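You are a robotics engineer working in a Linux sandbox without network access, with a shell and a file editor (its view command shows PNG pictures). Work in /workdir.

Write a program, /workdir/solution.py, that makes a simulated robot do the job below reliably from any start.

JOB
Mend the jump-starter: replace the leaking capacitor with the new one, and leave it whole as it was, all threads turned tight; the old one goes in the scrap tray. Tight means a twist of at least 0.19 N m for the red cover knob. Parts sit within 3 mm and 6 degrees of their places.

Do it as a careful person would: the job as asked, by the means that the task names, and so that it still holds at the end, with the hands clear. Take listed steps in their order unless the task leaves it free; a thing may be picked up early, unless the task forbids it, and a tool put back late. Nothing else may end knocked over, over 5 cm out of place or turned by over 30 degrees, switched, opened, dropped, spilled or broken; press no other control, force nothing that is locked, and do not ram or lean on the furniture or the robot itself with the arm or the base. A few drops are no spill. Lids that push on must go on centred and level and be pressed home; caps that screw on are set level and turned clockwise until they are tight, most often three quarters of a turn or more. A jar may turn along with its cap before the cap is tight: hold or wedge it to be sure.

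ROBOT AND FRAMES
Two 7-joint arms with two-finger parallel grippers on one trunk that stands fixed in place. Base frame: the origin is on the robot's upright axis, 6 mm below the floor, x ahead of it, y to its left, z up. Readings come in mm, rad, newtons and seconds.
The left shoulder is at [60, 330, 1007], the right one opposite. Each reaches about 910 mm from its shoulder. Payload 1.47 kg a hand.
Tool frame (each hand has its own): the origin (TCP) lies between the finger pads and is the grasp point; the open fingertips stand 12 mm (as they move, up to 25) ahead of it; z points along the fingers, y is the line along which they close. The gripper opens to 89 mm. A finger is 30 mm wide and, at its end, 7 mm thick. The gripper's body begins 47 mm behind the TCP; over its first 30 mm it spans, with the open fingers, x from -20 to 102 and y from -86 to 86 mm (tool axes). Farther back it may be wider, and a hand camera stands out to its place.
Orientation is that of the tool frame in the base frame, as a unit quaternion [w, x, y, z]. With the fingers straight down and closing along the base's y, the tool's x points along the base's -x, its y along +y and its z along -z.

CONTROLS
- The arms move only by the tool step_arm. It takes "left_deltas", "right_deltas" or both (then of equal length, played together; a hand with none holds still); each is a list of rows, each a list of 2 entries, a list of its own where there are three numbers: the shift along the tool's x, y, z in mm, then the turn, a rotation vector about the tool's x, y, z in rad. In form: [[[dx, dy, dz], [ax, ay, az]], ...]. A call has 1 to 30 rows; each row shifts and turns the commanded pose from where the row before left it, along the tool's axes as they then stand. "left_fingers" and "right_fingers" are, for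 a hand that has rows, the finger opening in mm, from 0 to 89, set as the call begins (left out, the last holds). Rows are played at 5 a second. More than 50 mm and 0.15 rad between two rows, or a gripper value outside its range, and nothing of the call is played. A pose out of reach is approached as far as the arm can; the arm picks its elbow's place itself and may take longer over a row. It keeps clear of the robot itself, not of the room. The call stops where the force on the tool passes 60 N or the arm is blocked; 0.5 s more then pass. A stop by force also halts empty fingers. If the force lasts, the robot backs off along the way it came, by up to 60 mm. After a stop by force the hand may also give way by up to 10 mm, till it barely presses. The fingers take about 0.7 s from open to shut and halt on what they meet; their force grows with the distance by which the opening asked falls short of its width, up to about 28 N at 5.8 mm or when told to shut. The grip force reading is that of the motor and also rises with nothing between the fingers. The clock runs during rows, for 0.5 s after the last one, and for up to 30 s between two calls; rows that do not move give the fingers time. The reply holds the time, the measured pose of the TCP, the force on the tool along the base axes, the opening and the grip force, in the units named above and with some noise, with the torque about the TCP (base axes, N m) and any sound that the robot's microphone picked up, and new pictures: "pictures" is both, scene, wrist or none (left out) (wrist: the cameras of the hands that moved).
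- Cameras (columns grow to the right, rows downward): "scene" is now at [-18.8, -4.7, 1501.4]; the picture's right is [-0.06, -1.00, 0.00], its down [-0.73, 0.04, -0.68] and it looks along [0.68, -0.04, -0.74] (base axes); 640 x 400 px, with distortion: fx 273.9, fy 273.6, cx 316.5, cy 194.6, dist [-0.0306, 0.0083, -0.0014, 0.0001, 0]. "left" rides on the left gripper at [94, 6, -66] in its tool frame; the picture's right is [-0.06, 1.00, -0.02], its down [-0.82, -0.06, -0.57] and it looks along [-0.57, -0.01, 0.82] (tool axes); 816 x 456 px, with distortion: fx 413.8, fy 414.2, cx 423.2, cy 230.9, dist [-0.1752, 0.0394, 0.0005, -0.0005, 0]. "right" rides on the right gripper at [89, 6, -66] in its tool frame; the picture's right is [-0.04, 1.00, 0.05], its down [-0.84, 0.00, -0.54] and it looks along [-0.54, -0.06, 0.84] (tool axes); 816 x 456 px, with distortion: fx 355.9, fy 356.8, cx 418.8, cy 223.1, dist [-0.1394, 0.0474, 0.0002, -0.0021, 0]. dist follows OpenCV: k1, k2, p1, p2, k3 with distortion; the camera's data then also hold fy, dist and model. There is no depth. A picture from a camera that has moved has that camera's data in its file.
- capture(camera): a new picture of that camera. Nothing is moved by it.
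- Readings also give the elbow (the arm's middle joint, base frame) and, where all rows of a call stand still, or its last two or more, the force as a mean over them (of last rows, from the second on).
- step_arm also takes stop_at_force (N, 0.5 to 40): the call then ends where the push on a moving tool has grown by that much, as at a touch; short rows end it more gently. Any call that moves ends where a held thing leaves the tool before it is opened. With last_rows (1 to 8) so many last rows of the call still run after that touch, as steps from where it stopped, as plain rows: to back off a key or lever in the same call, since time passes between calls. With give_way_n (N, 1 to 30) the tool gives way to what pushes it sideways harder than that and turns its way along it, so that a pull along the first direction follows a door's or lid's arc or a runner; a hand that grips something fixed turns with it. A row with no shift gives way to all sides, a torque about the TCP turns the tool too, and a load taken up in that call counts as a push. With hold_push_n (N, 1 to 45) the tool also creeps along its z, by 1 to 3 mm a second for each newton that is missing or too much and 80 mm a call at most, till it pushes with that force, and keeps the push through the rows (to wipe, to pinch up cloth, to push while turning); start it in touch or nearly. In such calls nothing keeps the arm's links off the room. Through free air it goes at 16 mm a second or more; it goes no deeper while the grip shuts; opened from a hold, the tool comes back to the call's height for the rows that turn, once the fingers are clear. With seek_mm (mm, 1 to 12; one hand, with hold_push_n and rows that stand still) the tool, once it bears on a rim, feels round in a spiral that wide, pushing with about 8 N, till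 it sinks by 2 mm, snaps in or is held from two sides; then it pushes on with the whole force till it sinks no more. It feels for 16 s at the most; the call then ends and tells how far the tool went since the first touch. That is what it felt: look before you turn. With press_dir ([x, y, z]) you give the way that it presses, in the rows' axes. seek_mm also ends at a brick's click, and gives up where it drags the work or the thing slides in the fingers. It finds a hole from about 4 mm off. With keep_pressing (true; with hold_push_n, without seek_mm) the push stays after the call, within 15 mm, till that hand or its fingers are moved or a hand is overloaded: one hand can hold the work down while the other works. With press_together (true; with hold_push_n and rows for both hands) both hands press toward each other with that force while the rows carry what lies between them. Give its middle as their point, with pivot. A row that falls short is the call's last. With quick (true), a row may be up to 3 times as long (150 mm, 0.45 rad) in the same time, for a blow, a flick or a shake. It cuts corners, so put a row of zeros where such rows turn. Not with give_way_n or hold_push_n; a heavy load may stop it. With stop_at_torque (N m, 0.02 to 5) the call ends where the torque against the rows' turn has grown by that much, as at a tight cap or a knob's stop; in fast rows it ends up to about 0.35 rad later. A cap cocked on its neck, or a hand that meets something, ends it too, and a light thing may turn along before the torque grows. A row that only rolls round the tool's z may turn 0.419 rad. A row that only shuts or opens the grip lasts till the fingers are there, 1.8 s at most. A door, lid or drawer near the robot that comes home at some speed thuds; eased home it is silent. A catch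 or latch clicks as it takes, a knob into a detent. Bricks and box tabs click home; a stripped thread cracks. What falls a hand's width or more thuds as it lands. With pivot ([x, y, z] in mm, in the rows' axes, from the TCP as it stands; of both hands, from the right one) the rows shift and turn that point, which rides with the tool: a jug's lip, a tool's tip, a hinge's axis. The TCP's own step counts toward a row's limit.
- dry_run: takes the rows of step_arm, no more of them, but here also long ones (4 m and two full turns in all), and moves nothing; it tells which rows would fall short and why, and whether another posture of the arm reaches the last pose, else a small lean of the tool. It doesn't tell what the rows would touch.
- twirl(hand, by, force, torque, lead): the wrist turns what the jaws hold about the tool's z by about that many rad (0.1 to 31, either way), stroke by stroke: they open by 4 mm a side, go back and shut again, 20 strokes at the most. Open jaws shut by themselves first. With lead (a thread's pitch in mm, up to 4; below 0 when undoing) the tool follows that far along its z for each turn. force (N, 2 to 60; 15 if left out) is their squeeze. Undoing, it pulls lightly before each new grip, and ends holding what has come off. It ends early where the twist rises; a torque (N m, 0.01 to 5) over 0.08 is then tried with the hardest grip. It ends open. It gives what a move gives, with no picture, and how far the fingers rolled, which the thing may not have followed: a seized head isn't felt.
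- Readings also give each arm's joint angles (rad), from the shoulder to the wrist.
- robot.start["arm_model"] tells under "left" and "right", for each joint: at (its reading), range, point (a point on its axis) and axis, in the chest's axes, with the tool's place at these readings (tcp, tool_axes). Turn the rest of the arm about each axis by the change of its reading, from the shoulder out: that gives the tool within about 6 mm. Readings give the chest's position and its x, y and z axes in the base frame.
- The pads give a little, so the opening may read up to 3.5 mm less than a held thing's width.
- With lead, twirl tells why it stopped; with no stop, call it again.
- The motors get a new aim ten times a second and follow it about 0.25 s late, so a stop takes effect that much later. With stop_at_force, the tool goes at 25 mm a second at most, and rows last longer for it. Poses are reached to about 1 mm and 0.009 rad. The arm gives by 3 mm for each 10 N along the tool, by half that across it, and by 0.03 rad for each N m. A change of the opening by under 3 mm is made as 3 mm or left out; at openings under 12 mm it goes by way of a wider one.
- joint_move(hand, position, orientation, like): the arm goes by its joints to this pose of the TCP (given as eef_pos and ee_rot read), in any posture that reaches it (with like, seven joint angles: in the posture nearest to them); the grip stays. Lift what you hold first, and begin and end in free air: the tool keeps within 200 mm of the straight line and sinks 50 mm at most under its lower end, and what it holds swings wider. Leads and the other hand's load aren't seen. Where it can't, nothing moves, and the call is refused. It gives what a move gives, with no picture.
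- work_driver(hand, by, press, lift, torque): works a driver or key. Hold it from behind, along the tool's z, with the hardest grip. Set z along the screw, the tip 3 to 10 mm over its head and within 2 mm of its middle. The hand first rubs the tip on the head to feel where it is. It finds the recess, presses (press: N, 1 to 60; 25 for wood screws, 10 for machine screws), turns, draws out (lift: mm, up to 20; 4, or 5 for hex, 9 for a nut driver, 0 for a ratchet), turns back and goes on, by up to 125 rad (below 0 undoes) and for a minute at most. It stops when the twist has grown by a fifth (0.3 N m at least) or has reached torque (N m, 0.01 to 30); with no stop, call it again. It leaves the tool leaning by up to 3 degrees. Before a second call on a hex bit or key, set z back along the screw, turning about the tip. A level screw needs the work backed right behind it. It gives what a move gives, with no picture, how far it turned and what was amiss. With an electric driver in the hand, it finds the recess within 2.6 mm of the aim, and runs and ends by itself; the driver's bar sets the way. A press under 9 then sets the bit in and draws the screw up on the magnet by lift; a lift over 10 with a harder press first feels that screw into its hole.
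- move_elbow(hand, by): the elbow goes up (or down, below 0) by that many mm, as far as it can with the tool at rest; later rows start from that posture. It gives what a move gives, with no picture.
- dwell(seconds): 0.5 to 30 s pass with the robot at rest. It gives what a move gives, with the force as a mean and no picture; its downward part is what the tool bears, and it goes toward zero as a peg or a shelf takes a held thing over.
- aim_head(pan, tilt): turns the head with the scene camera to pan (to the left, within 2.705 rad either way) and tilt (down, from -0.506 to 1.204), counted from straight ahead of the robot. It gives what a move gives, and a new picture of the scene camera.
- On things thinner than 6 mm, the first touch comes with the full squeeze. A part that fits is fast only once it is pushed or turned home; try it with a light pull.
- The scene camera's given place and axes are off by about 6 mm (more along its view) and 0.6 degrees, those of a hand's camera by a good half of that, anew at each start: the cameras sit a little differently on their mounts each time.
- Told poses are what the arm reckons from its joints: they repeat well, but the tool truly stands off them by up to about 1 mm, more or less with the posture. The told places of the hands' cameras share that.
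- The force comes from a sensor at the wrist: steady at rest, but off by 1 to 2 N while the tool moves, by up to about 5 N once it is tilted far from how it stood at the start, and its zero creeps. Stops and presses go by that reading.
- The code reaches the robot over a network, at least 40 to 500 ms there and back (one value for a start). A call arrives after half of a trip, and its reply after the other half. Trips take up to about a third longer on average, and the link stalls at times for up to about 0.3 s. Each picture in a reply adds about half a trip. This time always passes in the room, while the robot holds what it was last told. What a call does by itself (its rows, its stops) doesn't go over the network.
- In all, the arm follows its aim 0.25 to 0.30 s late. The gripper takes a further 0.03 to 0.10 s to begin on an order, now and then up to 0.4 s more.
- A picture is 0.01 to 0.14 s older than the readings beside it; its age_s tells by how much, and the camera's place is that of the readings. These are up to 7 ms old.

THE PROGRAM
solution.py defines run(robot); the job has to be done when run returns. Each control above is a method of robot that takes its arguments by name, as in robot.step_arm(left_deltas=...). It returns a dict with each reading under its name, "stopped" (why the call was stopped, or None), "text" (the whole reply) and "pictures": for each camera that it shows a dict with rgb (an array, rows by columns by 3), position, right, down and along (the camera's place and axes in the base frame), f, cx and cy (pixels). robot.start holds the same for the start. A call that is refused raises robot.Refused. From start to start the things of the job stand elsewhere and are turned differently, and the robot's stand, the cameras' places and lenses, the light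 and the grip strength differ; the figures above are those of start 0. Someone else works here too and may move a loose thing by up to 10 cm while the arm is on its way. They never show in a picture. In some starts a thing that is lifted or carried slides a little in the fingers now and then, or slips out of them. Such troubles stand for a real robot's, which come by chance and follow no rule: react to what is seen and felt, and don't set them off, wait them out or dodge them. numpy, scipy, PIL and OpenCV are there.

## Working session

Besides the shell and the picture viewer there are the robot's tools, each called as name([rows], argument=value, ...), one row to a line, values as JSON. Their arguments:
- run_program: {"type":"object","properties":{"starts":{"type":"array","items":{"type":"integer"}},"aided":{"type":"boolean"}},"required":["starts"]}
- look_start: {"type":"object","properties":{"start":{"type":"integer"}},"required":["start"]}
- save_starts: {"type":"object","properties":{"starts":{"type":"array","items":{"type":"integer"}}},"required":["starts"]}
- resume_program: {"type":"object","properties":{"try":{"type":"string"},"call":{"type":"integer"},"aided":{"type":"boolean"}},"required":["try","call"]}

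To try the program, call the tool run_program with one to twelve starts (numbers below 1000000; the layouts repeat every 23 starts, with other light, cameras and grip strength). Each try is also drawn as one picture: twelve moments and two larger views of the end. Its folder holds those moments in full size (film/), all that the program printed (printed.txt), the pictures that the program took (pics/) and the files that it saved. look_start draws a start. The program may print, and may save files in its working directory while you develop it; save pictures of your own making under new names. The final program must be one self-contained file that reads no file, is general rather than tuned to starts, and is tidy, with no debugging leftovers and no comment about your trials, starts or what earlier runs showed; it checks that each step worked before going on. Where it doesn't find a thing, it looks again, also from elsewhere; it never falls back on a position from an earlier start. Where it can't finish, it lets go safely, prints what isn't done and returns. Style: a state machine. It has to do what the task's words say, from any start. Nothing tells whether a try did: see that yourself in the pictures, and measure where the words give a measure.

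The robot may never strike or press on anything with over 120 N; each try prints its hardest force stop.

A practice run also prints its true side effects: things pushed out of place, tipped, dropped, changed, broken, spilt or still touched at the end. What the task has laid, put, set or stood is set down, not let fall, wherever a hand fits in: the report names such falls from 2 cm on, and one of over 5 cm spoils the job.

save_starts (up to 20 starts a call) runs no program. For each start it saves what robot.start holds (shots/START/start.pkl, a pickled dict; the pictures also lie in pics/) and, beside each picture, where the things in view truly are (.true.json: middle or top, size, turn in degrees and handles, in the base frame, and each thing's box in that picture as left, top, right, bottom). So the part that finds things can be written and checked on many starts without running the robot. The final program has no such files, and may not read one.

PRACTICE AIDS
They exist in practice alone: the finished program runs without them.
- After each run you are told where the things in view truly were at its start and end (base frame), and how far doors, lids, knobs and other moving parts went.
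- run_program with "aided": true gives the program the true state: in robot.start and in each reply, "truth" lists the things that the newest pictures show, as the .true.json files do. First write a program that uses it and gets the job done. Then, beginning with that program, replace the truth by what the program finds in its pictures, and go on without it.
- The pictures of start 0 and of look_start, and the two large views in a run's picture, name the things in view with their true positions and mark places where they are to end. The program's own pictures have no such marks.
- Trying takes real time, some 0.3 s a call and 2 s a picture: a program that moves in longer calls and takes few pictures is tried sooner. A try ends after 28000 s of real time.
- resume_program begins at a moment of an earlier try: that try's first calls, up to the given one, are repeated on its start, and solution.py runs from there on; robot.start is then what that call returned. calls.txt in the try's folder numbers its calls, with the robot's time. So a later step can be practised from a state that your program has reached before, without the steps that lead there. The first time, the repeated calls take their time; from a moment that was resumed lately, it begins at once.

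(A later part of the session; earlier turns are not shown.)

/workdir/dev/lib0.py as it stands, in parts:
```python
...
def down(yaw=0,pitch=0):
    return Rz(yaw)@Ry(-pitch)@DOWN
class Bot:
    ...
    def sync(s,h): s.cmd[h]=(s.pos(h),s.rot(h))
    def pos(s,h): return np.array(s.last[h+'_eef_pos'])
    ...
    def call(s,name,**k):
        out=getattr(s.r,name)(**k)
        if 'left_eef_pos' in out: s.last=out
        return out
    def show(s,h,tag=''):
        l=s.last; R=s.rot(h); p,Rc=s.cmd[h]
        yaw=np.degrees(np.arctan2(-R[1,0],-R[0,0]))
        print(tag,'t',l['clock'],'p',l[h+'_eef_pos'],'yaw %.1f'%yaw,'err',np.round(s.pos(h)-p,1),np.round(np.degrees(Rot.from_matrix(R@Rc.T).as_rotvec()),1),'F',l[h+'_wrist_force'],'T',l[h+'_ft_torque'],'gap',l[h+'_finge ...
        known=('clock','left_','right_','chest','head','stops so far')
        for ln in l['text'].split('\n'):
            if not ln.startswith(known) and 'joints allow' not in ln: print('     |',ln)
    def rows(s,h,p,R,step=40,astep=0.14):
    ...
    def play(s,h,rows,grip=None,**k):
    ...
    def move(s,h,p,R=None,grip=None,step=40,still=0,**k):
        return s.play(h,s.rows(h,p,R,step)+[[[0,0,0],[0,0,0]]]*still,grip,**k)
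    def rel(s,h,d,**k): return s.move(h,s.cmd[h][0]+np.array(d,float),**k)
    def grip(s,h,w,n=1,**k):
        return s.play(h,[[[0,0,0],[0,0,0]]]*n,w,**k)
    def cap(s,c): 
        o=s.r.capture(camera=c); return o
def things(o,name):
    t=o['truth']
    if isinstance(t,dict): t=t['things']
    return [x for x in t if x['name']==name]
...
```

run_program(starts=[6,20], aided=true)

```text
start 6: the program ran to its end; ended at 73 s after 54 calls; force stops 0; side effects: none; picture: runs/007_start6/film.png
truly, at the start (base frame, mm): capacitor middle [572.0, 260.0, 771.0], turned -103.0 degrees; black cover middle [673.0, 135.0, 802.0], turned -84.0 degrees; red cover knob middle [665.0, 204.0, 831.0], turned -84.0 degrees; red cover knob middle [680.0, 66.0, 831.0], turned -84.0 degrees; jump scrap top [694.0, -31.0, 744.0], turned -85.0 degrees; jump-starter case middle [672.0, 135.0, 787.0], turned -84.0 degrees; boxed cell middle [617.0, -276.0, 782.0], turned -75.0 degrees; scrap tray middle [694.0, -31.0, 754.0], turned -85.0 degrees; card pack middle [727.0, -180.0, 751.0], turned -42.0 degrees
truly, at the end (base frame, mm): capacitor middle [572.0, 260.0, 771.0], turned -103.0 degrees; black cover middle [658.0, 136.0, 802.0], turned -84.0 degrees; red cover knob middle [651.0, 205.0, 831.0], turned -98.0 degrees; red cover knob middle [665.0, 67.0, 831.0], turned -84.0 degrees; jump scrap top [694.0, -31.0, 744.0], turned -85.0 degrees; jump-starter case middle [657.0, 136.0, 787.0], turned -84.0 degrees; scrap tray middle [694.0, -31.0, 754.0], turned -85.0 degrees; leaflet middle [914.0, 42.0, 872.0], turned -87.0 degrees; card pack middle [727.0, -180.0, 751.0], turned -42.0 degrees; boxed cell middle [617.0, -276.0, 782.0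], turned -75.0 degrees
 -0.  -0.2] F [-0.8, -0.3, 0.6] T [0.02, -0.05, 0.19] gap 26.0 28.1 j7 -2.107 
 t 51.8 p [665.0, 204.7, 851.4] yaw 69.6 err [ 0.  -0.1 -0.2] [-0.2 -0.   0.1] F [-1.0, -0.5, 1.1] T [0.07, 0.12, 0.15] gap 26.0 27.9 j7 -2.131 
 t 53.3 p [665.0, 204.7, 851.4] yaw 67.6 err [ 0.  -0.1 -0.2] [-0.2 -0.  -0.3] F [-0.9, -0.3, 1.2] T [0.08, 0.15, 0.12] gap 26.0 27.6 j7 -2.173 
       T red cover knob [665.0, 205.0, 831.0] -98.0 0 [824.0, 839.0] 
       T red cover knob [680.0, 66.0, 831.0] -84.0 0 [824.0, 839.0] 
 t 54.4 p [665.0, 204.7, 851.4] yaw 67.6 err [ 0.  -0.1 -0.2] [-0.2 -0.  -0.3] F [0.2, -0.3, -0.1] T [0.04, 0.03, 0.0] gap 42.0 0.0 j7 -2.175 
go t 56.9 p [672.0, 134.9, 894.4] yaw 95.7 err [-1.  -0.1  0.4] [ 0.1 -0.1 -0.3] F [0.1, -0.2, 0.3] T [0.03, 0.01, 0.01] gap 80.0 0.1 j7 -1.546 
go t 58.5 p [672.5, 135.5, 811.9] yaw 95.7 err [-0.5  0.5 -0.1] [ 0.1 -0.1 -0.3] F [0.0, -0.2, 0.2] T [0.03, 0.01, 0.01] gap 80.0 0.0 j7 -1.59 
 t 60.3 p [672.8, 135.1, 812.4] yaw 95.9 err [-0.2  0.1  0.4] [ 0.  -0.2 -0.1] F [-2.6, -0.4, 1.4] T [-0.08, -0.22, -0.01] gap 50.4 27.9 j7 -1.587 
       T jump-starter case [671.0, 135.0, 787.0] -84.0 0 [740.0, 834.0] 
 t 61.6 p [672.4, 135.1, 812.4] yaw 95.8 err [1.4 0.1 0.4] [ 0.  -0.3 -0.2] F [5.0, -1.0, 0.1] T [-0.06, 0.02, 0.05] gap 50.4 27.7 j7 -1.588 
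 t 62.9 p [670.4, 135.3, 812.4] yaw 95.8 err [1.4 0.3 0.4] [ 0.  -0.3 -0.2] F [5.8, -0.7, 0.0] T [-0.09, 0.03, 0.03] gap 50.4 28.0 j7 -1.59 
 t 64.1 p [668.9, 135.4, 812.6] yaw 95.8 err [1.9 0.4 0.6] [ 0.  -0.3 -0.2] F [5.2, -1.0, 0.3] T [0.02, 0.01, 0.03] gap 50.4 27.9 j7 -1.592 
 t 65.3 p [666.1, 135.6, 812.3] yaw 95.8 err [1.1 0.6 0.3] [ 0.  -0.2 -0.2] F [4.9, -0.1, 0.4] T [-0.09, 0.04, -0.02] gap 50.4 28.0 j7 -1.595 
 t 66.6 p [663.9, 135.8, 812.5] yaw 95.8 err [0.9 0.8 0.5] [ 0.  -0.3 -0.2] F [5.3, -0.4, 0.3] T [-0.01, 0.04, 0.02] gap 50.4 27.8 j7 -1.597 
 t 67.8 p [662.4, 135.6, 812.5] yaw 95.8 err [1.4 0.6 0.5] [ 0.  -0.3 -0.2] F [5.3, 0.2, -0.1] T [0.01, 0.05, 0.01] gap 50.4 27.6 j7 -1.597 
 t 69.0 p [660.0, 135.5, 812.6] yaw 95.8 err [1.  0.5 0.6] [ 0.  -0.3 -0.2] F [4.8, -0.9, 0.1] T [0.04, 0.06, 0.08] gap 50.0 27.8 j7 -1.6 
 t 70.2 p [658.5, 135.6, 812.5] yaw 95.8 err [1.5 0.6 0.5] [ 0.  -0.3 -0.2] F [4.7, -0.7, 0.1] T [0.02, 0.0, 0.03] gap 50.0 27.6 j7 -1.602 
 t 71.9 p [658.6, 135.6, 812.5] yaw 95.8 err [1.6 0.6 0.5] [ 0.  -0.2 -0.2] F [0.1, -0.3, 0.1] T [0.05, 0.02, 0.0] gap 79.6 0.0 j7 -1.6 
       T jump-starter case [657.0, 136.0, 787.0] -84.0 0 [740.0, 834.0]

start 20: the program ran to its end; ended at 89 s after 54 calls; force stops 0; side effects: none; picture: runs/007_start20/film.png
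truly, at the start (base frame, mm): capacitor middle [553.0, 125.0, 775.0], turned 20.0 degrees; black cover middle [693.0, 158.0, 811.0], turned -90.0 degrees; red cover knob middle [693.0, 236.0, 843.0], turned -90.0 degrees; red cover knob middle [692.0, 81.0, 843.0], turned -90.0 degrees; jump scrap top [667.0, -47.0, 745.0], turned -87.0 degrees; boxed cell middle [583.0, -204.0, 759.0], turned -103.0 degrees; card pack middle [669.0, -195.0, 753.0], turned -99.0 degrees; scrap tray middle [667.0, -47.0, 755.0], turned -87.0 degrees; shipping label middle [703.0, -363.0, 816.0], turned -87.0 degrees
truly, at the end (base frame, mm): capacitor middle [553.0, 125.0, 775.0], turned 20.0 degrees; black cover middle [683.0, 159.0, 811.0], turned -90.0 degrees; red cover knob middle [683.0, 236.0, 843.0], turned -103.0 degrees; red cover knob middle [682.0, 81.0, 843.0], turned -90.0 degrees; jump scrap top [667.0, -47.0, 745.0], turned -87.0 degrees; jump-starter case middle [682.0, 159.0, 793.0], turned -90.0 degrees; scrap tray middle [667.0, -47.0, 755.0], turned -87.0 degrees; leaflet middle [971.0, 17.0, 873.0], turned -84.0 degrees; boxed cell middle [583.0, -204.0, 759.0], turned -103.0 degrees; card pack middle [669.0, -195.0, 753.0], turned -99.0 degrees; shipping label middle [703.0, -363.0, 816.0], turned -87.0 degrees
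.  0.2 0.1] F [-1.7, 0.1, 4.0] T [-0.01, 0.02, 0.23] gap 30.0 28.1 j7 -1.96 
 t 62.2 p [692.5, 235.4, 862.6] yaw 68.8 err [-0.5 -0.6  0.6] [0.2 0.1 0. ] F [-1.7, 0.0, 4.0] T [-0.02, 0.02, 0.22] gap 29.6 28.4 j7 -1.99 
 t 63.9 p [692.6, 235.6, 862.2] yaw 67.4 err [-0.4 -0.4  0.2] [0.2 0.1 0.3] F [-0.3, -0.3, 2.8] T [0.05, -0.1, 0.16] gap 29.6 28.2 j7 -2.012 
       T red cover knob [693.0, 236.0, 843.0] -103.0 0 [835.0, 851.0] 
       T red cover knob [692.0, 81.0, 843.0] -90.0 0 [835.0, 851.0] 
 t 65.5 p [692.7, 235.5, 861.8] yaw 66.7 err [-0.3 -0.5 -0.2] [ 0.2  0.1 -0.3] F [0.3, 0.1, 0.3] T [-0.02, 0.05, 0.0] gap 41.6 0.1 j7 -2.023 
go t 69.7 p [693.5, 158.0, 905.1] yaw 90.1 err [0.5 0.  0.1] [-0.1  0.1  0.1] F [0.1, 0.0, 0.1] T [0.0, 0.02, 0.0] gap 79.6 0.1 j7 -1.501 
go t 71.5 p [693.8, 158.4, 823.3] yaw 90.1 err [0.8 0.4 0.3] [-0.1  0.1  0.1] F [-0.1, 0.0, 0.1] T [0.0, -0.03, 0.01] gap 79.6 0.2 j7 -1.522 
 t 73.5 p [693.1, 158.1, 823.3] yaw 90.1 err [0.1 0.1 0.3] [-0.1  0.1  0.1] F [1.0, 0.1, -0.2] T [-0.11, 0.33, 0.11] gap 56.0 27.7 j7 -1.522 
       T jump-starter case [692.0, 158.0, 793.0] -90.0 0 [741.0, 846.0] 
 t 75.3 p [693.0, 158.1, 823.3] yaw 90.1 err [2.  0.1 0.3] [-0.1  0.1  0.1] F [5.8, -0.4, 0.1] T [-0.01, 0.09, -0.01] gap 56.0 27.5 j7 -1.522 
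 t 76.8 p [691.8, 158.1, 823.6] yaw 90.2 err [2.8 0.1 0.6] [-0.2 -0.5  0.2] F [8.7, -1.1, -0.1] T [0.02, -0.23, 0.01] gap 56.0 27.6 j7 -1.524 
 t 78.2 p [691.4, 158.2, 823.9] yaw 90.2 err [4.4 0.2 0.9] [-0.1 -0.9  0.2] F [10.3, -1.2, -0.1] T [0.01, -0.36, -0.02] gap 56.0 27.2 j7 -1.524 
 t 79.6 p [690.1, 158.3, 824.2] yaw 89.9 err [5.1 0.3 1.2] [ 0.  -1.1 -0.1] F [12.0, -1.3, -0.1] T [0.02, -0.52, -0.1] gap 56.0 28.0 j7 -1.527 
 t 81.0 p [688.0, 158.4, 824.1] yaw 90.0 err [5.  0.4 1.1] [ 0. -1.  0.] F [11.3, -1.0, -0.1] T [0.03, -0.46, -0.11] gap 56.0 28.0 j7 -1.525 
 t 82.4 p [685.3, 158.7, 824.2] yaw 90.0 err [4.3 0.7 1.2] [ 0.  -0.8  0. ] F [10.0, -0.6, -0.2] T [0.0, -0.34, -0.06] gap 56.0 27.6 j7 -1.539 
 t 83.8 p [684.1, 158.4, 824.3] yaw 89.8 err [5.1 0.4 1.3] [ 0.  -1.1 -0.2] F [11.4, -1.5, 0.0] T [0.07, -0.49, -0.11] gap 56.0 27.6 j7 -1.541 
 t 85.2 p [681.7, 159.0, 824.4] yaw 90.0 err [4.7 1.  1.4] [ 0.1 -0.9  0. ] F [10.3, -0.3, 0.0] T [0.01, -0.4, -0.09] gap 56.0 28.0 j7 -1.541 
 t 87.3 p [681.8, 158.5, 823.6] yaw 90.0 err [4.8 0.5 0.6] [ 0.1 -0.6  0. ] F [0.0, -0.1, 0.2] T [0.01, -0.01, 0.01] gap 80.3 0.2 j7 -1.538 
       T jump-starter case [682.0, 159.0, 793.0] -90.0 0 [741.0, 846.0]
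```

```bash
cd /workdir; for d in runs/007* runs/008*; do head -40 $d/printed.txt | sed -E 's/ p \[[^]]*\]//; s/ j7 [-0-9.]*//; s/err \[[^]]*\] \[[^]]*\]//' | cut -c1-160; done
```

```text
 t 3.9 yaw 90.0  F [0.3, 0.2, -0.1] T [-0.03, 0.05, 0.0] gap 41.6 0.0 
 t 5.5 yaw 90.0  F [0.3, -0.2, 0.2] T [0.02, 0.03, 0.0] gap 41.6 0.2 
 t 9.1 yaw 90.0  F [2.6, 0.0, 2.2] T [0.01, 0.25, 0.02] gap 30.0 28.0 
undo t 13.5 yaw 95.5  F [4.1, 0.9, 1.8] T [-0.01, 0.1, -0.05] gap 30.0 28.2 
undo t 15.4 yaw 118.7  F [3.2, 0.3, 3.5] T [-0.04, 0.1, -0.01] gap 30.0 27.8 
 t 17.0 yaw 117.1  F [2.0, 0.6, 3.6] T [-0.07, 0.08, 0.02] gap 30.0 28.0 
 t 18.6 yaw 115.2  F [2.7, 0.4, 3.7] T [-0.04, 0.15, -0.01] gap 30.0 28.0 
 t 20.2 yaw 113.7  F [2.5, 0.6, 3.6] T [-0.02, 0.11, 0.01] gap 30.0 28.0 
 t 21.8 yaw 111.8  F [2.6, 0.8, 3.7] T [-0.06, 0.14, 0.01] gap 30.0 28.0 
 t 23.4 yaw 110.2  F [2.4, 0.5, 3.6] T [0.0, 0.1, 0.0] gap 30.0 27.9 
 t 25.0 yaw 108.2  F [2.7, 0.5, 3.1] T [-0.04, 0.17, 0.0] gap 30.0 27.5 
 t 26.6 yaw 106.8  F [2.5, 0.4, 3.3] T [-0.01, 0.11, 0.0] gap 30.0 28.2 
 t 28.3 yaw 104.8  F [2.7, 0.5, 3.5] T [-0.01, 0.13, -0.01] gap 30.0 28.1 
 t 29.9 yaw 103.1  F [3.6, 0.4, 1.6] T [-0.03, 0.06, 0.01] gap 30.0 28.3 
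 t 31.5 yaw 101.4  F [3.6, 0.4, 1.7] T [-0.03, 0.07, 0.01] gap 30.0 27.8 
 t 33.1 yaw 99.8  F [3.7, 0.4, 1.8] T [0.0, 0.07, 0.01] gap 30.0 27.7 
 t 34.7 yaw 98.1  F [3.2, 0.6, 2.0] T [0.0, 0.09, 0.02] gap 30.0 27.9 
 t 36.4 yaw 96.5  F [3.6, 0.8, 2.1] T [0.04, 0.09, 0.01] gap 30.0 27.8 
 t 38.0 yaw 94.6  F [3.4, 0.8, 2.2] T [-0.04, 0.14, 0.06] gap 30.0 28.0 
 t 39.6 yaw 92.9  F [0.1, 0.1, 3.5] T [-0.01, 0.24, -0.01] gap 30.0 27.9 
 t 41.2 yaw 91.3  F [0.8, 0.3, 2.2] T [-0.07, -0.18, 0.07] gap 30.0 27.6 
 t 42.9 yaw 89.5  F [-1.9, 0.0, 4.3] T [0.09, -0.09, 0.07] gap 30.0 28.1 
 t 44.5 yaw 87.7  F [-0.5, 0.3, 3.8] T [0.06, 0.25, 0.06] gap 30.0 27.9 
 t 46.1 yaw 86.1  F [-0.9, 0.0, 3.9] T [0.07, 0.27, 0.02] gap 30.0 28.1 
 t 47.8 yaw 84.4  F [-1.4, -0.1, 4.0] T [0.05, 0.15, 0.19] gap 30.0 27.7 
 t 49.4 yaw 82.9  F [0.6, 0.4, 1.5] T [-0.09, -0.23, 0.11] gap 30.0 28.2 
 t 51.0 yaw 81.0  F [-0.9, 0.2, 3.1] T [-0.08, -0.22, 0.19] gap 30.0 27.6 
 t 52.6 yaw 79.4  F [0.7, -0.2, 3.1] T [0.09, 0.23, 0.12] gap 30.0 27.8 
 t 54.2 yaw 77.7  F [0.4, 0.4, 1.7] T [-0.08, -0.26, 0.16] gap 30.0 27.4 
 t 55.8 yaw 75.9  F [0.6, 0.3, 2.7] T [-0.01, 0.19, 0.19] gap 30.0 27.8 
 t 57.4 yaw 74.5  F [-1.1, -0.1, 3.6] T [0.02, 0.04, 0.27] gap 30.0 27.8 
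 t 59.0 yaw 72.5  F [0.2, 0.4, 3.1] T [0.04, 0.22, 0.15] gap 30.0 27.2 
 t 60.6 yaw 70.6  F [-1.7, 0.1, 4.0] T [-0.01, 0.02, 0.23] gap 30.0 28.1 
 t 62.2 yaw 68.8  F [-1.7, 0.0, 4.0] T [-0.02, 0.02, 0.22] gap 29.6 28.4 
 t 63.9 yaw 67.4  F [-0.3, -0.3, 2.8] T [0.05, -0.1, 0.16] gap 29.6 28.2 
       T red cover knob [693.0, 236.0, 843.0] -103.0 0 [835.0, 851.0] 
       T red cover knob [692.0, 81.0, 843.0] -90.0 0 [835.0, 851.0] 
 t 65.5 yaw 66.7  F [0.3, 0.1, 0.3] T [-0.02, 0.05, 0.0] gap 41.6 0.1 
go t 69.7 yaw 90.1  F [0.1, 0.0, 0.1] T [0.0, 0.02, 0.0] gap 79.6 0.1 
go t 71.5 yaw 90.1  F [-0.1, 0.0, 0.1] T [0.0, -0.03, 0.01] gap 79.6 0.2 
 t 3.2 yaw 96.2  F [0.1, -0.2, 0.0] T [0.04, 0.0, 0.0] gap 41.6 0.0 
 t 4.6 yaw 95.9  F [0.0, 0.0, 0.3] T [0.01, -0.01, 0.0] gap 41.6 0.2 
 t 7.6 yaw 96.0  F [1.7, 0.7, 0.3] T [-0.06, 0.04, -0.07] gap 26.8 27.9 
undo t 8.6 yaw 96.5  F [-0.4, 0.0, 1.1] T [-0.04, 0.09, 0.18] gap 26.8 27.5 stopped in row 3 (left hand): the torque grew by the amount asked; the commanded pos
     | stopped in row 3 (left hand): the torque grew by the amount asked; the commanded pose is now the measured one
undo t 10.3 yaw 118.8  F [0.1, -0.4, 0.2] T [0.02, 0.04, 0.02] gap 26.8 27.7 
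 t 11.7 yaw 117.3  F [-0.1, -0.1, 0.3] T [0.07, -0.05, 0.0] gap 26.8 27.7 
 t 13.1 yaw 115.8  F [-0.2, -0.5, 0.6] T [0.09, -0.01, -0.01] gap 26.8 27.5 
 t 14.6 yaw 114.1  F [0.3, -0.5, 0.2] T [0.07, -0.05, 0.0] gap 26.8 27.5 
 t 16.0 yaw 112.3  F [-0.7, -0.6, 0.6] T [0.12, -0.04, 0.0] gap 26.8 27.7 
 t 17.4 yaw 110.4  F [0.8, -0.2, 0.1] T [0.12, -0.12, 0.03] gap 26.8 28.1 
 t 18.8 yaw 108.8  F [-0.2, 0.2, 0.4] T [-0.06, 0.14, -0.03] gap 26.8 27.6 
 t 20.4 yaw 107.2  F [-0.2, 0.1, 0.5] T [-0.03, 0.14, -0.04] gap 26.8 28.2 
 t 21.9 yaw 105.5  F [-0.2, -0.1, 0.9] T [0.01, 0.21, -0.02] gap 26.8 28.0 
 t 23.3 yaw 103.5  F [-0.4, -0.4, 0.3] T [0.09, -0.14, 0.07] gap 26.8 28.5 
 t 24.7 yaw 102.1  F [0.5, 0.2, 0.2] T [-0.07, 0.2, 0.01] gap 26.8 27.8 
 t 26.1 yaw 100.3  F [-0.6, 0.1, 1.1] T [-0.02, 0.22, 0.03] gap 26.8 28.2 
 t 27.6 yaw 98.7  F [1.9, 0.5, -0.1] T [-0.06, 0.17, 0.02] gap 26.8 27.8 
 t 29.0 yaw 96.6  F [-1.6, -0.5, 1.4] T [0.04, -0.06, 0.12] gap 26.8 28.3 
 t 30.4 yaw 95.3  F [0.2, -0.2, 0.1] T [0.02, -0.21, 0.05] gap 26.8 28.2 
 t 31.9 yaw 93.2  F [-0.2, -0.3, 0.6] T [-0.01, 0.2, 0.01] gap 26.8 28.1 
 t 33.3 yaw 91.8  F [-1.0, -0.2, 0.9] T [0.03, 0.08, 0.1] gap 26.8 28.0 
 t 34.7 yaw 90.1  F [-1.1, -0.2, 1.3] T [0.04, 0.1, 0.08] gap 26.8 27.5 
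 t 36.1 yaw 88.4  F [2.1, 0.0, 0.2] T [0.0, 0.13, 0.07] gap 26.8 27.4 
 t 37.6 yaw 86.4  F [1.1, 0.1, 0.2] T [-0.04, 0.02, -0.03] gap 26.8 28.2 
 t 39.0 yaw 85.0  F [1.3, -0.1, 0.1] T [0.02, 0.02, 0.08] gap 26.8 27.5 
 t 40.4 yaw 83.4  F [-0.8, -0.4, 0.7] T [0.0, -0.07, 0.13] gap 26.8 27.6 
 t 41.9 yaw 81.5  F [-0.4, -0.3, 0.6] T [0.03, -0.05, 0.13] gap 26.8 27.4 
 t 43.3 yaw 79.4  F [0.6, -0.3, 0.3] T [0.01, -0.04, 0.08] gap 26.8 28.0 
 t 44.7 yaw 78.0  F [-0.1, -0.3, 0.1] T [0.06, -0.1, 0.04] gap 26.8 27.7 
 t 46.1 yaw 76.0  F [-0.9, -0.8, 0.6] T [0.0, 0.08, 0.04] gap 26.4 27.9 
 t 47.6 yaw 74.5  F [-1.6, -0.5, 1.0] T [0.03, -0.09, 0.09] gap 26.4 28.0 
 t 49.0 yaw 72.8  F [1.3, -0.1, 0.1] T [0.01, -0.07, 0.09] gap 26.0 27.7 
 t 50.4 yaw 71.0  F [-0.8, -0.3, 0.6] T [0.02, -0.05, 0.19] gap 26.0 28.1 
 t 51.8 yaw 69.6  F [-1.0, -0.5, 1.1] T [0.07, 0.12, 0.15] gap 26.0 27.9 
 t 53.3 yaw 67.6  F [-0.9, -0.3, 1.2] T [0.08, 0.15, 0.12] gap 26.0 27.6 
       T red cover knob [665.0, 205.0, 831.0] -98.0 0 [824.0, 839.0] 
       T red cover knob [680.0, 66.0, 831.0] -84.0 0 [824.0, 839.0] 
 t 54.4 yaw 67.6  F [0.2, -0.3, -0.1] T [0.04, 0.03, 0.0] gap 42.0 0.0 
go t 56.9 yaw 95.7  F [0.1, -0.2, 0.3] T [0.03, 0.01, 0.01] gap 80.0 0.1 head: cannot open 'runs/008*/printed.txt' for reading: No such file or directory
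```

```bash
cd /workdir; python3 - <<'E'
s=open('dev/lib0.py').read()
a=s.index("        print(tag,'t'"); e=s.index("        known=")
s=s[:a]+'''        f=lambda v,d=1:'['+' '.join('%.*f'%(d,x) for x in v)+']'
        print(tag,'t%.0f'%l['clock'],f(l[h+'_eef_pos']),'y%.1f'%yaw,'e'+f(s.pos(h)-p),'F'+f(l[h+'_wrist_force']),'T'+f(l[h+'_ft_torque'],2),'g',l[h+'_finger_gap'],l[h+'_finger_force'])
'''+s[e:]
s=s.replace("print('     |',ln)","print('     |',ln[:170])")
open('dev/lib0.py','w').write(s)
E
cat > dev/e5.py <<'E'
Z=[[0,0,0],[0,0,0]]
def run(robot):
    b=Bot(robot)
    ks=sorted(things(robot.start,'red cover knob'),key=lambda t:-t['centre'][1])
    cv=things(robot.start,'black cover')[0]; c=np.array(cv['centre'])
    h='left'; yaw=np.radians(cv['yaw']+180)
    k=np.array(ks[0]['centre']); z0=ks[0]['foot_top_z'][0]
    b.move(h,[k[0],k[1],z0+70],down(yaw+0.5),grip=42)
    b.move(h,[k[0],k[1],z0+27],step=15,still=1); b.show(h)
    def ky():
        o=b.cap(h); print('   KY',[(t['name'][:6],t['centre'],t['yaw']) for t in o['truth'] if 'knob' in t['name'] or 'black' in t['name']])
    ky()
    for tq in (0.12,0.2,0.28,0.4):
        b.call('twirl',hand=h,by=1.5,force=28,torque=tq,lead=1.0); b.sync(h); b.show(h,str(tq)); ky()
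    b.rel(h,[0,0,40])
    k=np.array(ks[1]['centre'])
    b.move(h,[k[0],k[1],z0+70],down(yaw+np.radians(45)),grip=42)
    b.move(h,[k[0],k[1],z0+27],step=15,still=1); b.show(h)
    b.grip(h,0); b.show(h)
    for i in range(7):
        b.play(h,[[[0,0,0],[0,0,0.1]]]*2); b.show(h); b.call('dwell',seconds=1); b.show(h,'dw'); ky()
    b.grip(h,42); ky()
    b.rel(h,[0,0,40])
E
cat dev/lib0.py dev/e5.py > solution.py
```

```text
(no output)
```

run_program(starts=[6,20,3], aided=true)

```text
start 6: the program ran to its end; ended at 85 s after 39 calls; force stops 0; side effects: none; picture: runs/008_start6/film.png
truly, at the start (base frame, mm): capacitor middle [572.0, 260.0, 771.0], turned -103.0 degrees; black cover middle [673.0, 135.0, 802.0], turned -84.0 degrees; red cover knob middle [665.0, 204.0, 831.0], turned -84.0 degrees; red cover knob middle [680.0, 66.0, 831.0], turned -84.0 degrees; jump scrap top [694.0, -31.0, 744.0], turned -85.0 degrees; jump-starter case middle [672.0, 135.0, 787.0], turned -84.0 degrees; boxed cell middle [617.0, -276.0, 782.0], turned -75.0 degrees; scrap tray middle [694.0, -31.0, 754.0], turned -85.0 degrees; card pack middle [727.0, -180.0, 751.0], turned -42.0 degrees
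truly, at the end (base frame, mm): capacitor middle [572.0, 260.0, 771.0], turned -103.0 degrees; black cover middle [672.0, 135.0, 802.0], turned -84.0 degrees; red cover knob middle [665.0, 204.0, 831.0], turned -132.0 degrees; red cover knob middle [680.0, 66.0, 831.0], turned -125.0 degrees; jump scrap top [694.0, -31.0, 744.0], turned -85.0 degrees; jump-starter case middle [672.0, 135.0, 787.0], turned -84.0 degrees; scrap tray middle [694.0, -31.0, 754.0], turned -85.0 degrees; leaflet middle [914.0, 42.0, 872.0], turned -87.0 degrees; card pack middle [727.0, -180.0, 751.0], turned -42.0 degrees; boxed cell middle [617.0, -276.0, 782.0], turned -75.0 degrees; shipping label middle [720.0, -369.0, 815.0], turned -85.0 degrees
.01] g 42.0 0.1
 t63 [680.9 66.4 852.0] y141.2 e[0.9 0.4 1.0] F[-0.9 -0.6 2.6] T[-0.05 0.15 -0.03] g 26.0 28.2
 t64 [681.0 66.3 852.0] y130.3 e[1.0 0.3 1.0] F[-0.1 -0.5 2.8] T[-0.01 0.10 0.27] g 26.0 27.9
dw t66 [681.0 66.3 852.0] y130.1 e[1.0 0.3 1.0] F[1.0 -0.3 2.5] T[-0.08 0.20 0.08] g 26.0 28.2
   KY [('black ', [672.0, 135.0, 802.0], -84.0), ('red co', [665.0, 204.0, 831.0], -132.0), ('red co', [680.0, 66.0, 831.0], -94.0)]
 t67 [680.9 66.4 851.9] y119.2 e[0.9 0.4 0.9] F[-1.1 -0.6 3.2] T[-0.01 -0.02 0.28] g 26.0 27.4
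dw t68 [680.9 66.4 851.9] y118.8 e[0.9 0.4 0.9] F[0.4 -0.4 2.7] T[-0.09 0.06 0.21] g 26.0 27.5
   KY [('black ', [672.0, 135.0, 802.0], -84.0), ('red co', [665.0, 204.0, 831.0], -132.0), ('red co', [680.0, 66.0, 831.0], -105.0)]
 t69 [680.9 66.3 851.9] y107.6 e[0.9 0.3 0.9] F[0.2 -0.4 3.4] T[0.03 -0.08 0.34] g 26.4 27.6
dw t71 [680.9 66.3 851.9] y107.2 e[0.9 0.3 0.9] F[0.0 -0.2 3.1] T[0.05 -0.17 0.19] g 26.4 28.4
   KY [('black ', [672.0, 135.0, 802.0], -84.0), ('red co', [665.0, 204.0, 831.0], -132.0), ('red co', [680.0, 66.0, 831.0], -115.0)]
 t72 [680.9 66.5 851.8] y96.2 e[0.9 0.5 0.8] F[-0.5 -0.3 3.4] T[0.01 -0.05 0.38] g 26.4 27.8
dw t74 [680.9 66.5 851.8] y95.8 e[0.9 0.5 0.8] F[1.1 -0.4 2.4] T[-0.01 -0.08 0.21] g 26.4 27.4
   KY [('black ', [672.0, 135.0, 802.0], -84.0), ('red co', [665.0, 204.0, 831.0], -132.0), ('red co', [680.0, 66.0, 831.0], -124.0)]
 t75 [680.9 66.2 851.8] y84.6 e[0.9 0.2 0.8] F[-0.5 -0.5 3.3] T[0.00 0.07 0.19] g 26.8 28.0
dw t76 [680.9 66.2 851.8] y84.4 e[0.9 0.2 0.8] F[-1.4 -0.5 4.3] T[0.04 0.14 0.09] g 26.8 27.7
   KY [('black ', [672.0, 135.0, 802.0], -84.0), ('red co', [665.0, 204.0, 831.0], -132.0), ('red co', [680.0, 66.0, 831.0], -124.0)]
 t78 [680.7 65.9 851.8] y72.8 e[0.7 -0.1 0.8] F[-2.2 -0.7 3.5] T[0.02 -0.07 0.17] g 26.0 27.6
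dw t80 [680.7 65.9 851.8] y72.5 e[0.7 -0.1 0.8] F[-1.5 -0.8 3.1] T[0.05 0.07 0.05] g 26.0 28.2
   KY [('black ', [672.0, 135.0, 802.0], -84.0), ('red co', [665.0, 204.0, 831.0], -132.0), ('red co', [680.0, 66.0, 831.0], -124.0)]
 t81 [681.2 67.6 851.6] y61.7 e[1.2 1.6 0.6] F[-0.7 1.3 2.8] T[-0.07 -0.13 0.22] g 26.8 28.0
dw t82 [681.2 67.6 851.6] y61.5 e[1.2 1.6 0.6] F[-1.1 1.9 2.8] T[-0.10 -0.24 0.21] g 26.8 27.7
   KY [('black ', [672.0, 135.0, 802.0], -84.0), ('red co', [665.0, 204.0, 831.0], -132.0), ('red co', [680.0, 66.0, 831.0], -125.0)]
   KY [('black ', [672.0, 135.0, 802.0], -84.0), ('red co', [665.0, 204.0, 831.0], -132.0), ('red co', [680.0, 66.0, 831.0], -125.0)]

start 20: the program ran to its end; ended at 92 s after 39 calls; force stops 0; side effects: none; picture: runs/008_start20/film.png
truly, at the start (base frame, mm): capacitor middle [553.0, 125.0, 775.0], turned 20.0 degrees; black cover middle [693.0, 158.0, 811.0], turned -90.0 degrees; red cover knob middle [693.0, 236.0, 843.0], turned -90.0 degrees; red cover knob middle [692.0, 81.0, 843.0], turned -90.0 degrees; jump scrap top [667.0, -47.0, 745.0], turned -87.0 degrees; boxed cell middle [583.0, -204.0, 759.0], turned -103.0 degrees; card pack middle [669.0, -195.0, 753.0], turned -99.0 degrees; scrap tray middle [667.0, -47.0, 755.0], turned -87.0 degrees; shipping label middle [703.0, -363.0, 816.0], turned -87.0 degrees
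truly, at the end (base frame, mm): capacitor middle [553.0, 125.0, 775.0], turned 20.0 degrees; black cover middle [692.0, 158.0, 811.0], turned -90.0 degrees; red cover knob middle [693.0, 236.0, 843.0], turned -113.0 degrees; red cover knob middle [692.0, 81.0, 843.0], turned -119.0 degrees; jump scrap top [667.0, -47.0, 745.0], turned -87.0 degrees; jump-starter case middle [691.0, 158.0, 793.0], turned -90.0 degrees; scrap tray middle [667.0, -47.0, 755.0], turned -87.0 degrees; leaflet middle [971.0, 17.0, 873.0], turned -84.0 degrees; card pack middle [669.0, -195.0, 753.0], turned -99.0 degrees; boxed cell middle [583.0, -204.0, 759.0], turned -103.0 degrees; shipping label middle [703.0, -363.0, 816.0], turned -87.0 degrees
0.2] T[-0.03 0.03 0.01] g 41.2 0.1
 t65 [692.5 81.9 862.9] y134.7 e[0.5 0.9 0.9] F[2.4 1.1 0.1] T[0.09 -0.27 -0.06] g 29.2 27.8
 t66 [692.4 82.0 862.8] y123.9 e[0.4 1.0 0.8] F[3.8 -0.5 0.5] T[0.09 0.06 0.26] g 29.2 28.1
dw t68 [692.4 82.0 862.8] y123.8 e[0.4 1.0 0.8] F[3.7 0.1 1.0] T[0.06 0.04 0.20] g 29.2 27.9
   KY [('black ', [692.0, 158.0, 811.0], -90.0), ('red co', [693.0, 236.0, 843.0], -113.0), ('red co', [692.0, 81.0, 843.0], -101.0)]
 t69 [692.4 82.1 862.8] y112.8 e[0.4 1.1 0.8] F[1.1 1.7 2.8] T[0.07 -0.19 0.46] g 29.2 27.9
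dw t71 [692.4 82.0 862.8] y112.4 e[0.4 1.0 0.8] F[4.4 1.5 0.9] T[-0.05 -0.04 0.35] g 29.2 27.7
   KY [('black ', [692.0, 158.0, 811.0], -90.0), ('red co', [693.0, 236.0, 843.0], -113.0), ('red co', [692.0, 81.0, 843.0], -111.0)]
 t73 [692.6 82.4 862.6] y101.8 e[0.6 1.4 0.6] F[1.9 2.6 1.8] T[0.04 -0.11 0.52] g 29.6 27.3
dw t75 [692.6 82.4 862.6] y101.4 e[0.6 1.4 0.6] F[2.0 2.7 2.7] T[0.13 0.14 0.26] g 29.6 27.9
   KY [('black ', [692.0, 158.0, 811.0], -90.0), ('red co', [693.0, 236.0, 843.0], -113.0), ('red co', [692.0, 81.0, 843.0], -119.0)]
 t76 [692.7 82.5 862.3] y89.5 e[0.7 1.5 0.3] F[3.9 1.6 0.7] T[0.03 -0.01 0.34] g 30.0 27.5
dw t78 [692.7 82.5 862.3] y89.4 e[0.7 1.5 0.3] F[4.4 1.5 0.1] T[0.04 -0.09 0.26] g 30.0 28.1
   KY [('black ', [692.0, 158.0, 811.0], -90.0), ('red co', [693.0, 236.0, 843.0], -113.0), ('red co', [692.0, 81.0, 843.0], -119.0)]
 t80 [692.5 81.5 862.5] y78.0 e[0.5 0.5 0.5] F[3.2 0.8 0.9] T[-0.07 -0.13 0.21] g 29.2 27.7
dw t82 [692.5 81.5 862.5] y77.9 e[0.5 0.5 0.5] F[2.2 0.5 2.2] T[0.12 0.17 0.05] g 29.2 28.5
   KY [('black ', [692.0, 158.0, 811.0], -90.0), ('red co', [693.0, 236.0, 843.0], -113.0), ('red co', [692.0, 81.0, 843.0], -119.0)]
 t83 [692.6 82.0 862.4] y67.0 e[0.6 1.0 0.4] F[3.6 0.3 0.3] T[0.00 -0.18 0.42] g 30.0 28.0
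dw t85 [692.5 82.0 862.4] y66.7 e[0.5 1.0 0.4] F[3.4 0.4 1.1] T[0.19 0.11 0.25] g 30.0 27.7
   KY [('black ', [692.0, 158.0, 811.0], -90.0), ('red co', [693.0, 236.0, 843.0], -113.0), ('red co', [692.0, 81.0, 843.0], -119.0)]
 t87 [691.4 80.3 862.1] y54.9 e[-0.6 -0.7 0.1] F[-1.2 0.8 1.4] T[0.00 0.01 0.27] g 30.0 27.6
dw t88 [691.4 80.3 862.1] y54.7 e[-0.6 -0.7 0.1] F[-0.5 -1.6 -0.3] T[-0.12 -0.09 0.03] g 30.0 27.6
   KY [('black ', [692.0, 158.0, 811.0], -90.0), ('red co', [693.0, 236.0, 843.0], -113.0), ('red co', [692.0, 81.0, 843.0], -119.0)]
   KY [('black ', [692.0, 158.0, 811.0], -90.0), ('red co', [693.0, 236.0, 843.0], -113.0), ('red co', [692.0, 81.0, 843.0], -119.0)]

start 3: the program ran to its end; ended at 89 s after 39 calls; force stops 0; side effects: jump case was pushed out of place; picture: runs/008_start3/film.png
truly, at the start (base frame, mm): capacitor middle [772.0, 218.0, 766.0], turned -94.0 degrees; black cover middle [672.0, 149.0, 797.0], turned -98.0 degrees; red cover knob middle [682.0, 216.0, 825.0], turned -98.0 degrees; red cover knob middle [663.0, 82.0, 825.0], turned -98.0 degrees; jump scrap top [664.0, -12.0, 740.0], turned -97.0 degrees; boxed cell middle [629.0, -161.0, 755.0], turned -114.0 degrees; jump-starter case middle [671.0, 149.0, 782.0], turned -98.0 degrees; scrap tray middle [664.0, -12.0, 750.0], turned -97.0 degrees; card pack middle [715.0, -199.0, 747.0], turned -92.0 degrees; shipping label middle [697.0, -331.0, 811.0], turned -88.0 degrees; label feeder middle [730.0, -330.0, 773.0], turned -88.0 degrees
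truly, at the end (base frame, mm): capacitor middle [772.0, 218.0, 766.0], turned -94.0 degrees; black cover middle [659.0, 282.0, 797.0], turned 108.0 degrees; red cover knob middle [680.0, 218.0, 825.0], turned 93.0 degrees; red cover knob middle [638.0, 346.0, 825.0], turned 108.0 degrees; jump scrap top [664.0, -12.0, 740.0], turned -97.0 degrees; scrap tray middle [664.0, -12.0, 750.0], turned -97.0 degrees; jump-starter case middle [660.0, 282.0, 782.0], turned 108.0 degrees; boxed cell middle [629.0, -161.0, 755.0], turned -114.0 degrees; leaflet middle [956.0, 191.0, 869.0], turned -90.0 degrees; card pack middle [715.0, -199.0, 747.0], turned -92.0 degrees; shipping label middle [697.0, -331.0, 811.0], turned -88.0 degrees; label feeder middle [730.0, -330.0, 773.0], turned -88.0 degrees
.00 -0.02 0.02] g 42.0 0.0
 t67 [662.5 82.1 844.7] y126.8 e[-0.5 0.1 -0.3] F[-0.2 -0.2 -0.1] T[0.02 -0.03 0.02] g 0.0 22.9
 t68 [662.2 82.0 844.7] y115.2 e[-0.8 -0.0 -0.3] F[0.0 -0.1 -0.3] T[0.02 0.00 0.01] g 0.0 23.3
dw t70 [662.2 82.1 845.2] y115.3 e[-0.8 0.1 0.2] F[-0.1 0.0 -0.3] T[0.00 -0.01 0.01] g 0.0 23.0
   KY [('black ', [659.0, 282.0, 797.0], 108.0), ('red co', [680.0, 218.0, 825.0], 93.0), ('red co', [638.0, 346.0, 825.0], 108.0)]
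 t71 [662.2 82.1 845.6] y103.9 e[-0.8 0.1 0.6] F[0.0 -0.1 -0.5] T[0.01 -0.01 0.00] g 0.0 22.7
dw t73 [662.2 82.0 845.4] y104.0 e[-0.8 -0.0 0.4] F[-0.1 -0.2 -0.4] T[0.03 -0.01 0.00] g 0.0 22.7
   KY [('black ', [659.0, 282.0, 797.0], 108.0), ('red co', [680.0, 218.0, 825.0], 93.0), ('red co', [638.0, 346.0, 825.0], 108.0)]
 t74 [662.4 82.4 845.0] y92.3 e[-0.6 0.4 0.0] F[-0.1 -0.1 -0.4] T[0.01 0.00 0.01] g 0.0 23.0
dw t75 [662.5 82.5 845.1] y92.4 e[-0.5 0.5 0.1] F[-0.1 -0.1 -0.3] T[0.02 -0.01 0.01] g 0.0 23.2
   KY [('black ', [659.0, 282.0, 797.0], 108.0), ('red co', [680.0, 218.0, 825.0], 93.0), ('red co', [638.0, 346.0, 825.0], 108.0)]
 t77 [662.5 82.1 845.6] y80.9 e[-0.5 0.1 0.6] F[-0.2 -0.1 -0.2] T[0.02 -0.03 0.01] g 0.0 23.3
dw t78 [662.3 82.0 845.4] y80.9 e[-0.7 -0.0 0.4] F[-0.2 -0.2 -0.1] T[0.03 -0.02 0.01] g 0.0 22.3
   KY [('black ', [659.0, 282.0, 797.0], 108.0), ('red co', [680.0, 218.0, 825.0], 93.0), ('red co', [638.0, 346.0, 825.0], 108.0)]
 t79 [662.0 82.3 845.0] y69.5 e[-1.0 0.3 0.0] F[0.0 0.0 -0.3] T[0.01 0.00 0.00] g 0.0 22.5
dw t81 [662.0 82.4 844.8] y69.6 e[-1.0 0.4 -0.2] F[-0.1 -0.2 -0.2] T[0.03 0.00 0.00] g 0.0 22.6
   KY [('black ', [659.0, 282.0, 797.0], 108.0), ('red co', [680.0, 218.0, 825.0], 93.0), ('red co', [638.0, 346.0, 825.0], 108.0)]
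 t82 [663.1 82.3 845.6] y57.8 e[0.1 0.3 0.6] F[0.2 0.0 -0.3] T[-0.02 0.02 0.02] g 0.0 22.7
dw t84 [662.6 81.9 845.1] y57.9 e[-0.4 -0.1 0.1] F[0.0 0.0 -0.4] T[-0.01 0.01 0.01] g 0.0 22.9
   KY [('black ', [659.0, 282.0, 797.0], 108.0), ('red co', [680.0, 218.0, 825.0], 93.0), ('red co', [638.0, 346.0, 825.0], 108.0)]
 t85 [662.5 82.8 845.7] y46.4 e[-0.5 0.8 0.7] F[0.0 -0.1 -0.2] T[0.00 0.01 0.01] g 0.0 22.9
dw t86 [662.4 82.7 845.5] y46.5 e[-0.6 0.7 0.5] F[0.0 0.0 -0.3] T[0.00 0.00 0.01] g 0.0 22.7
   KY [('black ', [659.0, 282.0, 797.0], 108.0), ('red co', [680.0, 218.0, 825.0], 93.0), ('red co', [638.0, 346.0, 825.0], 108.0)]
   KY [('black ', [659.0, 282.0, 797.0], 108.0), ('red co', [680.0, 218.0, 825.0], 93.0), ('red co', [638.0, 346.0, 825.0], 108.0)]
```

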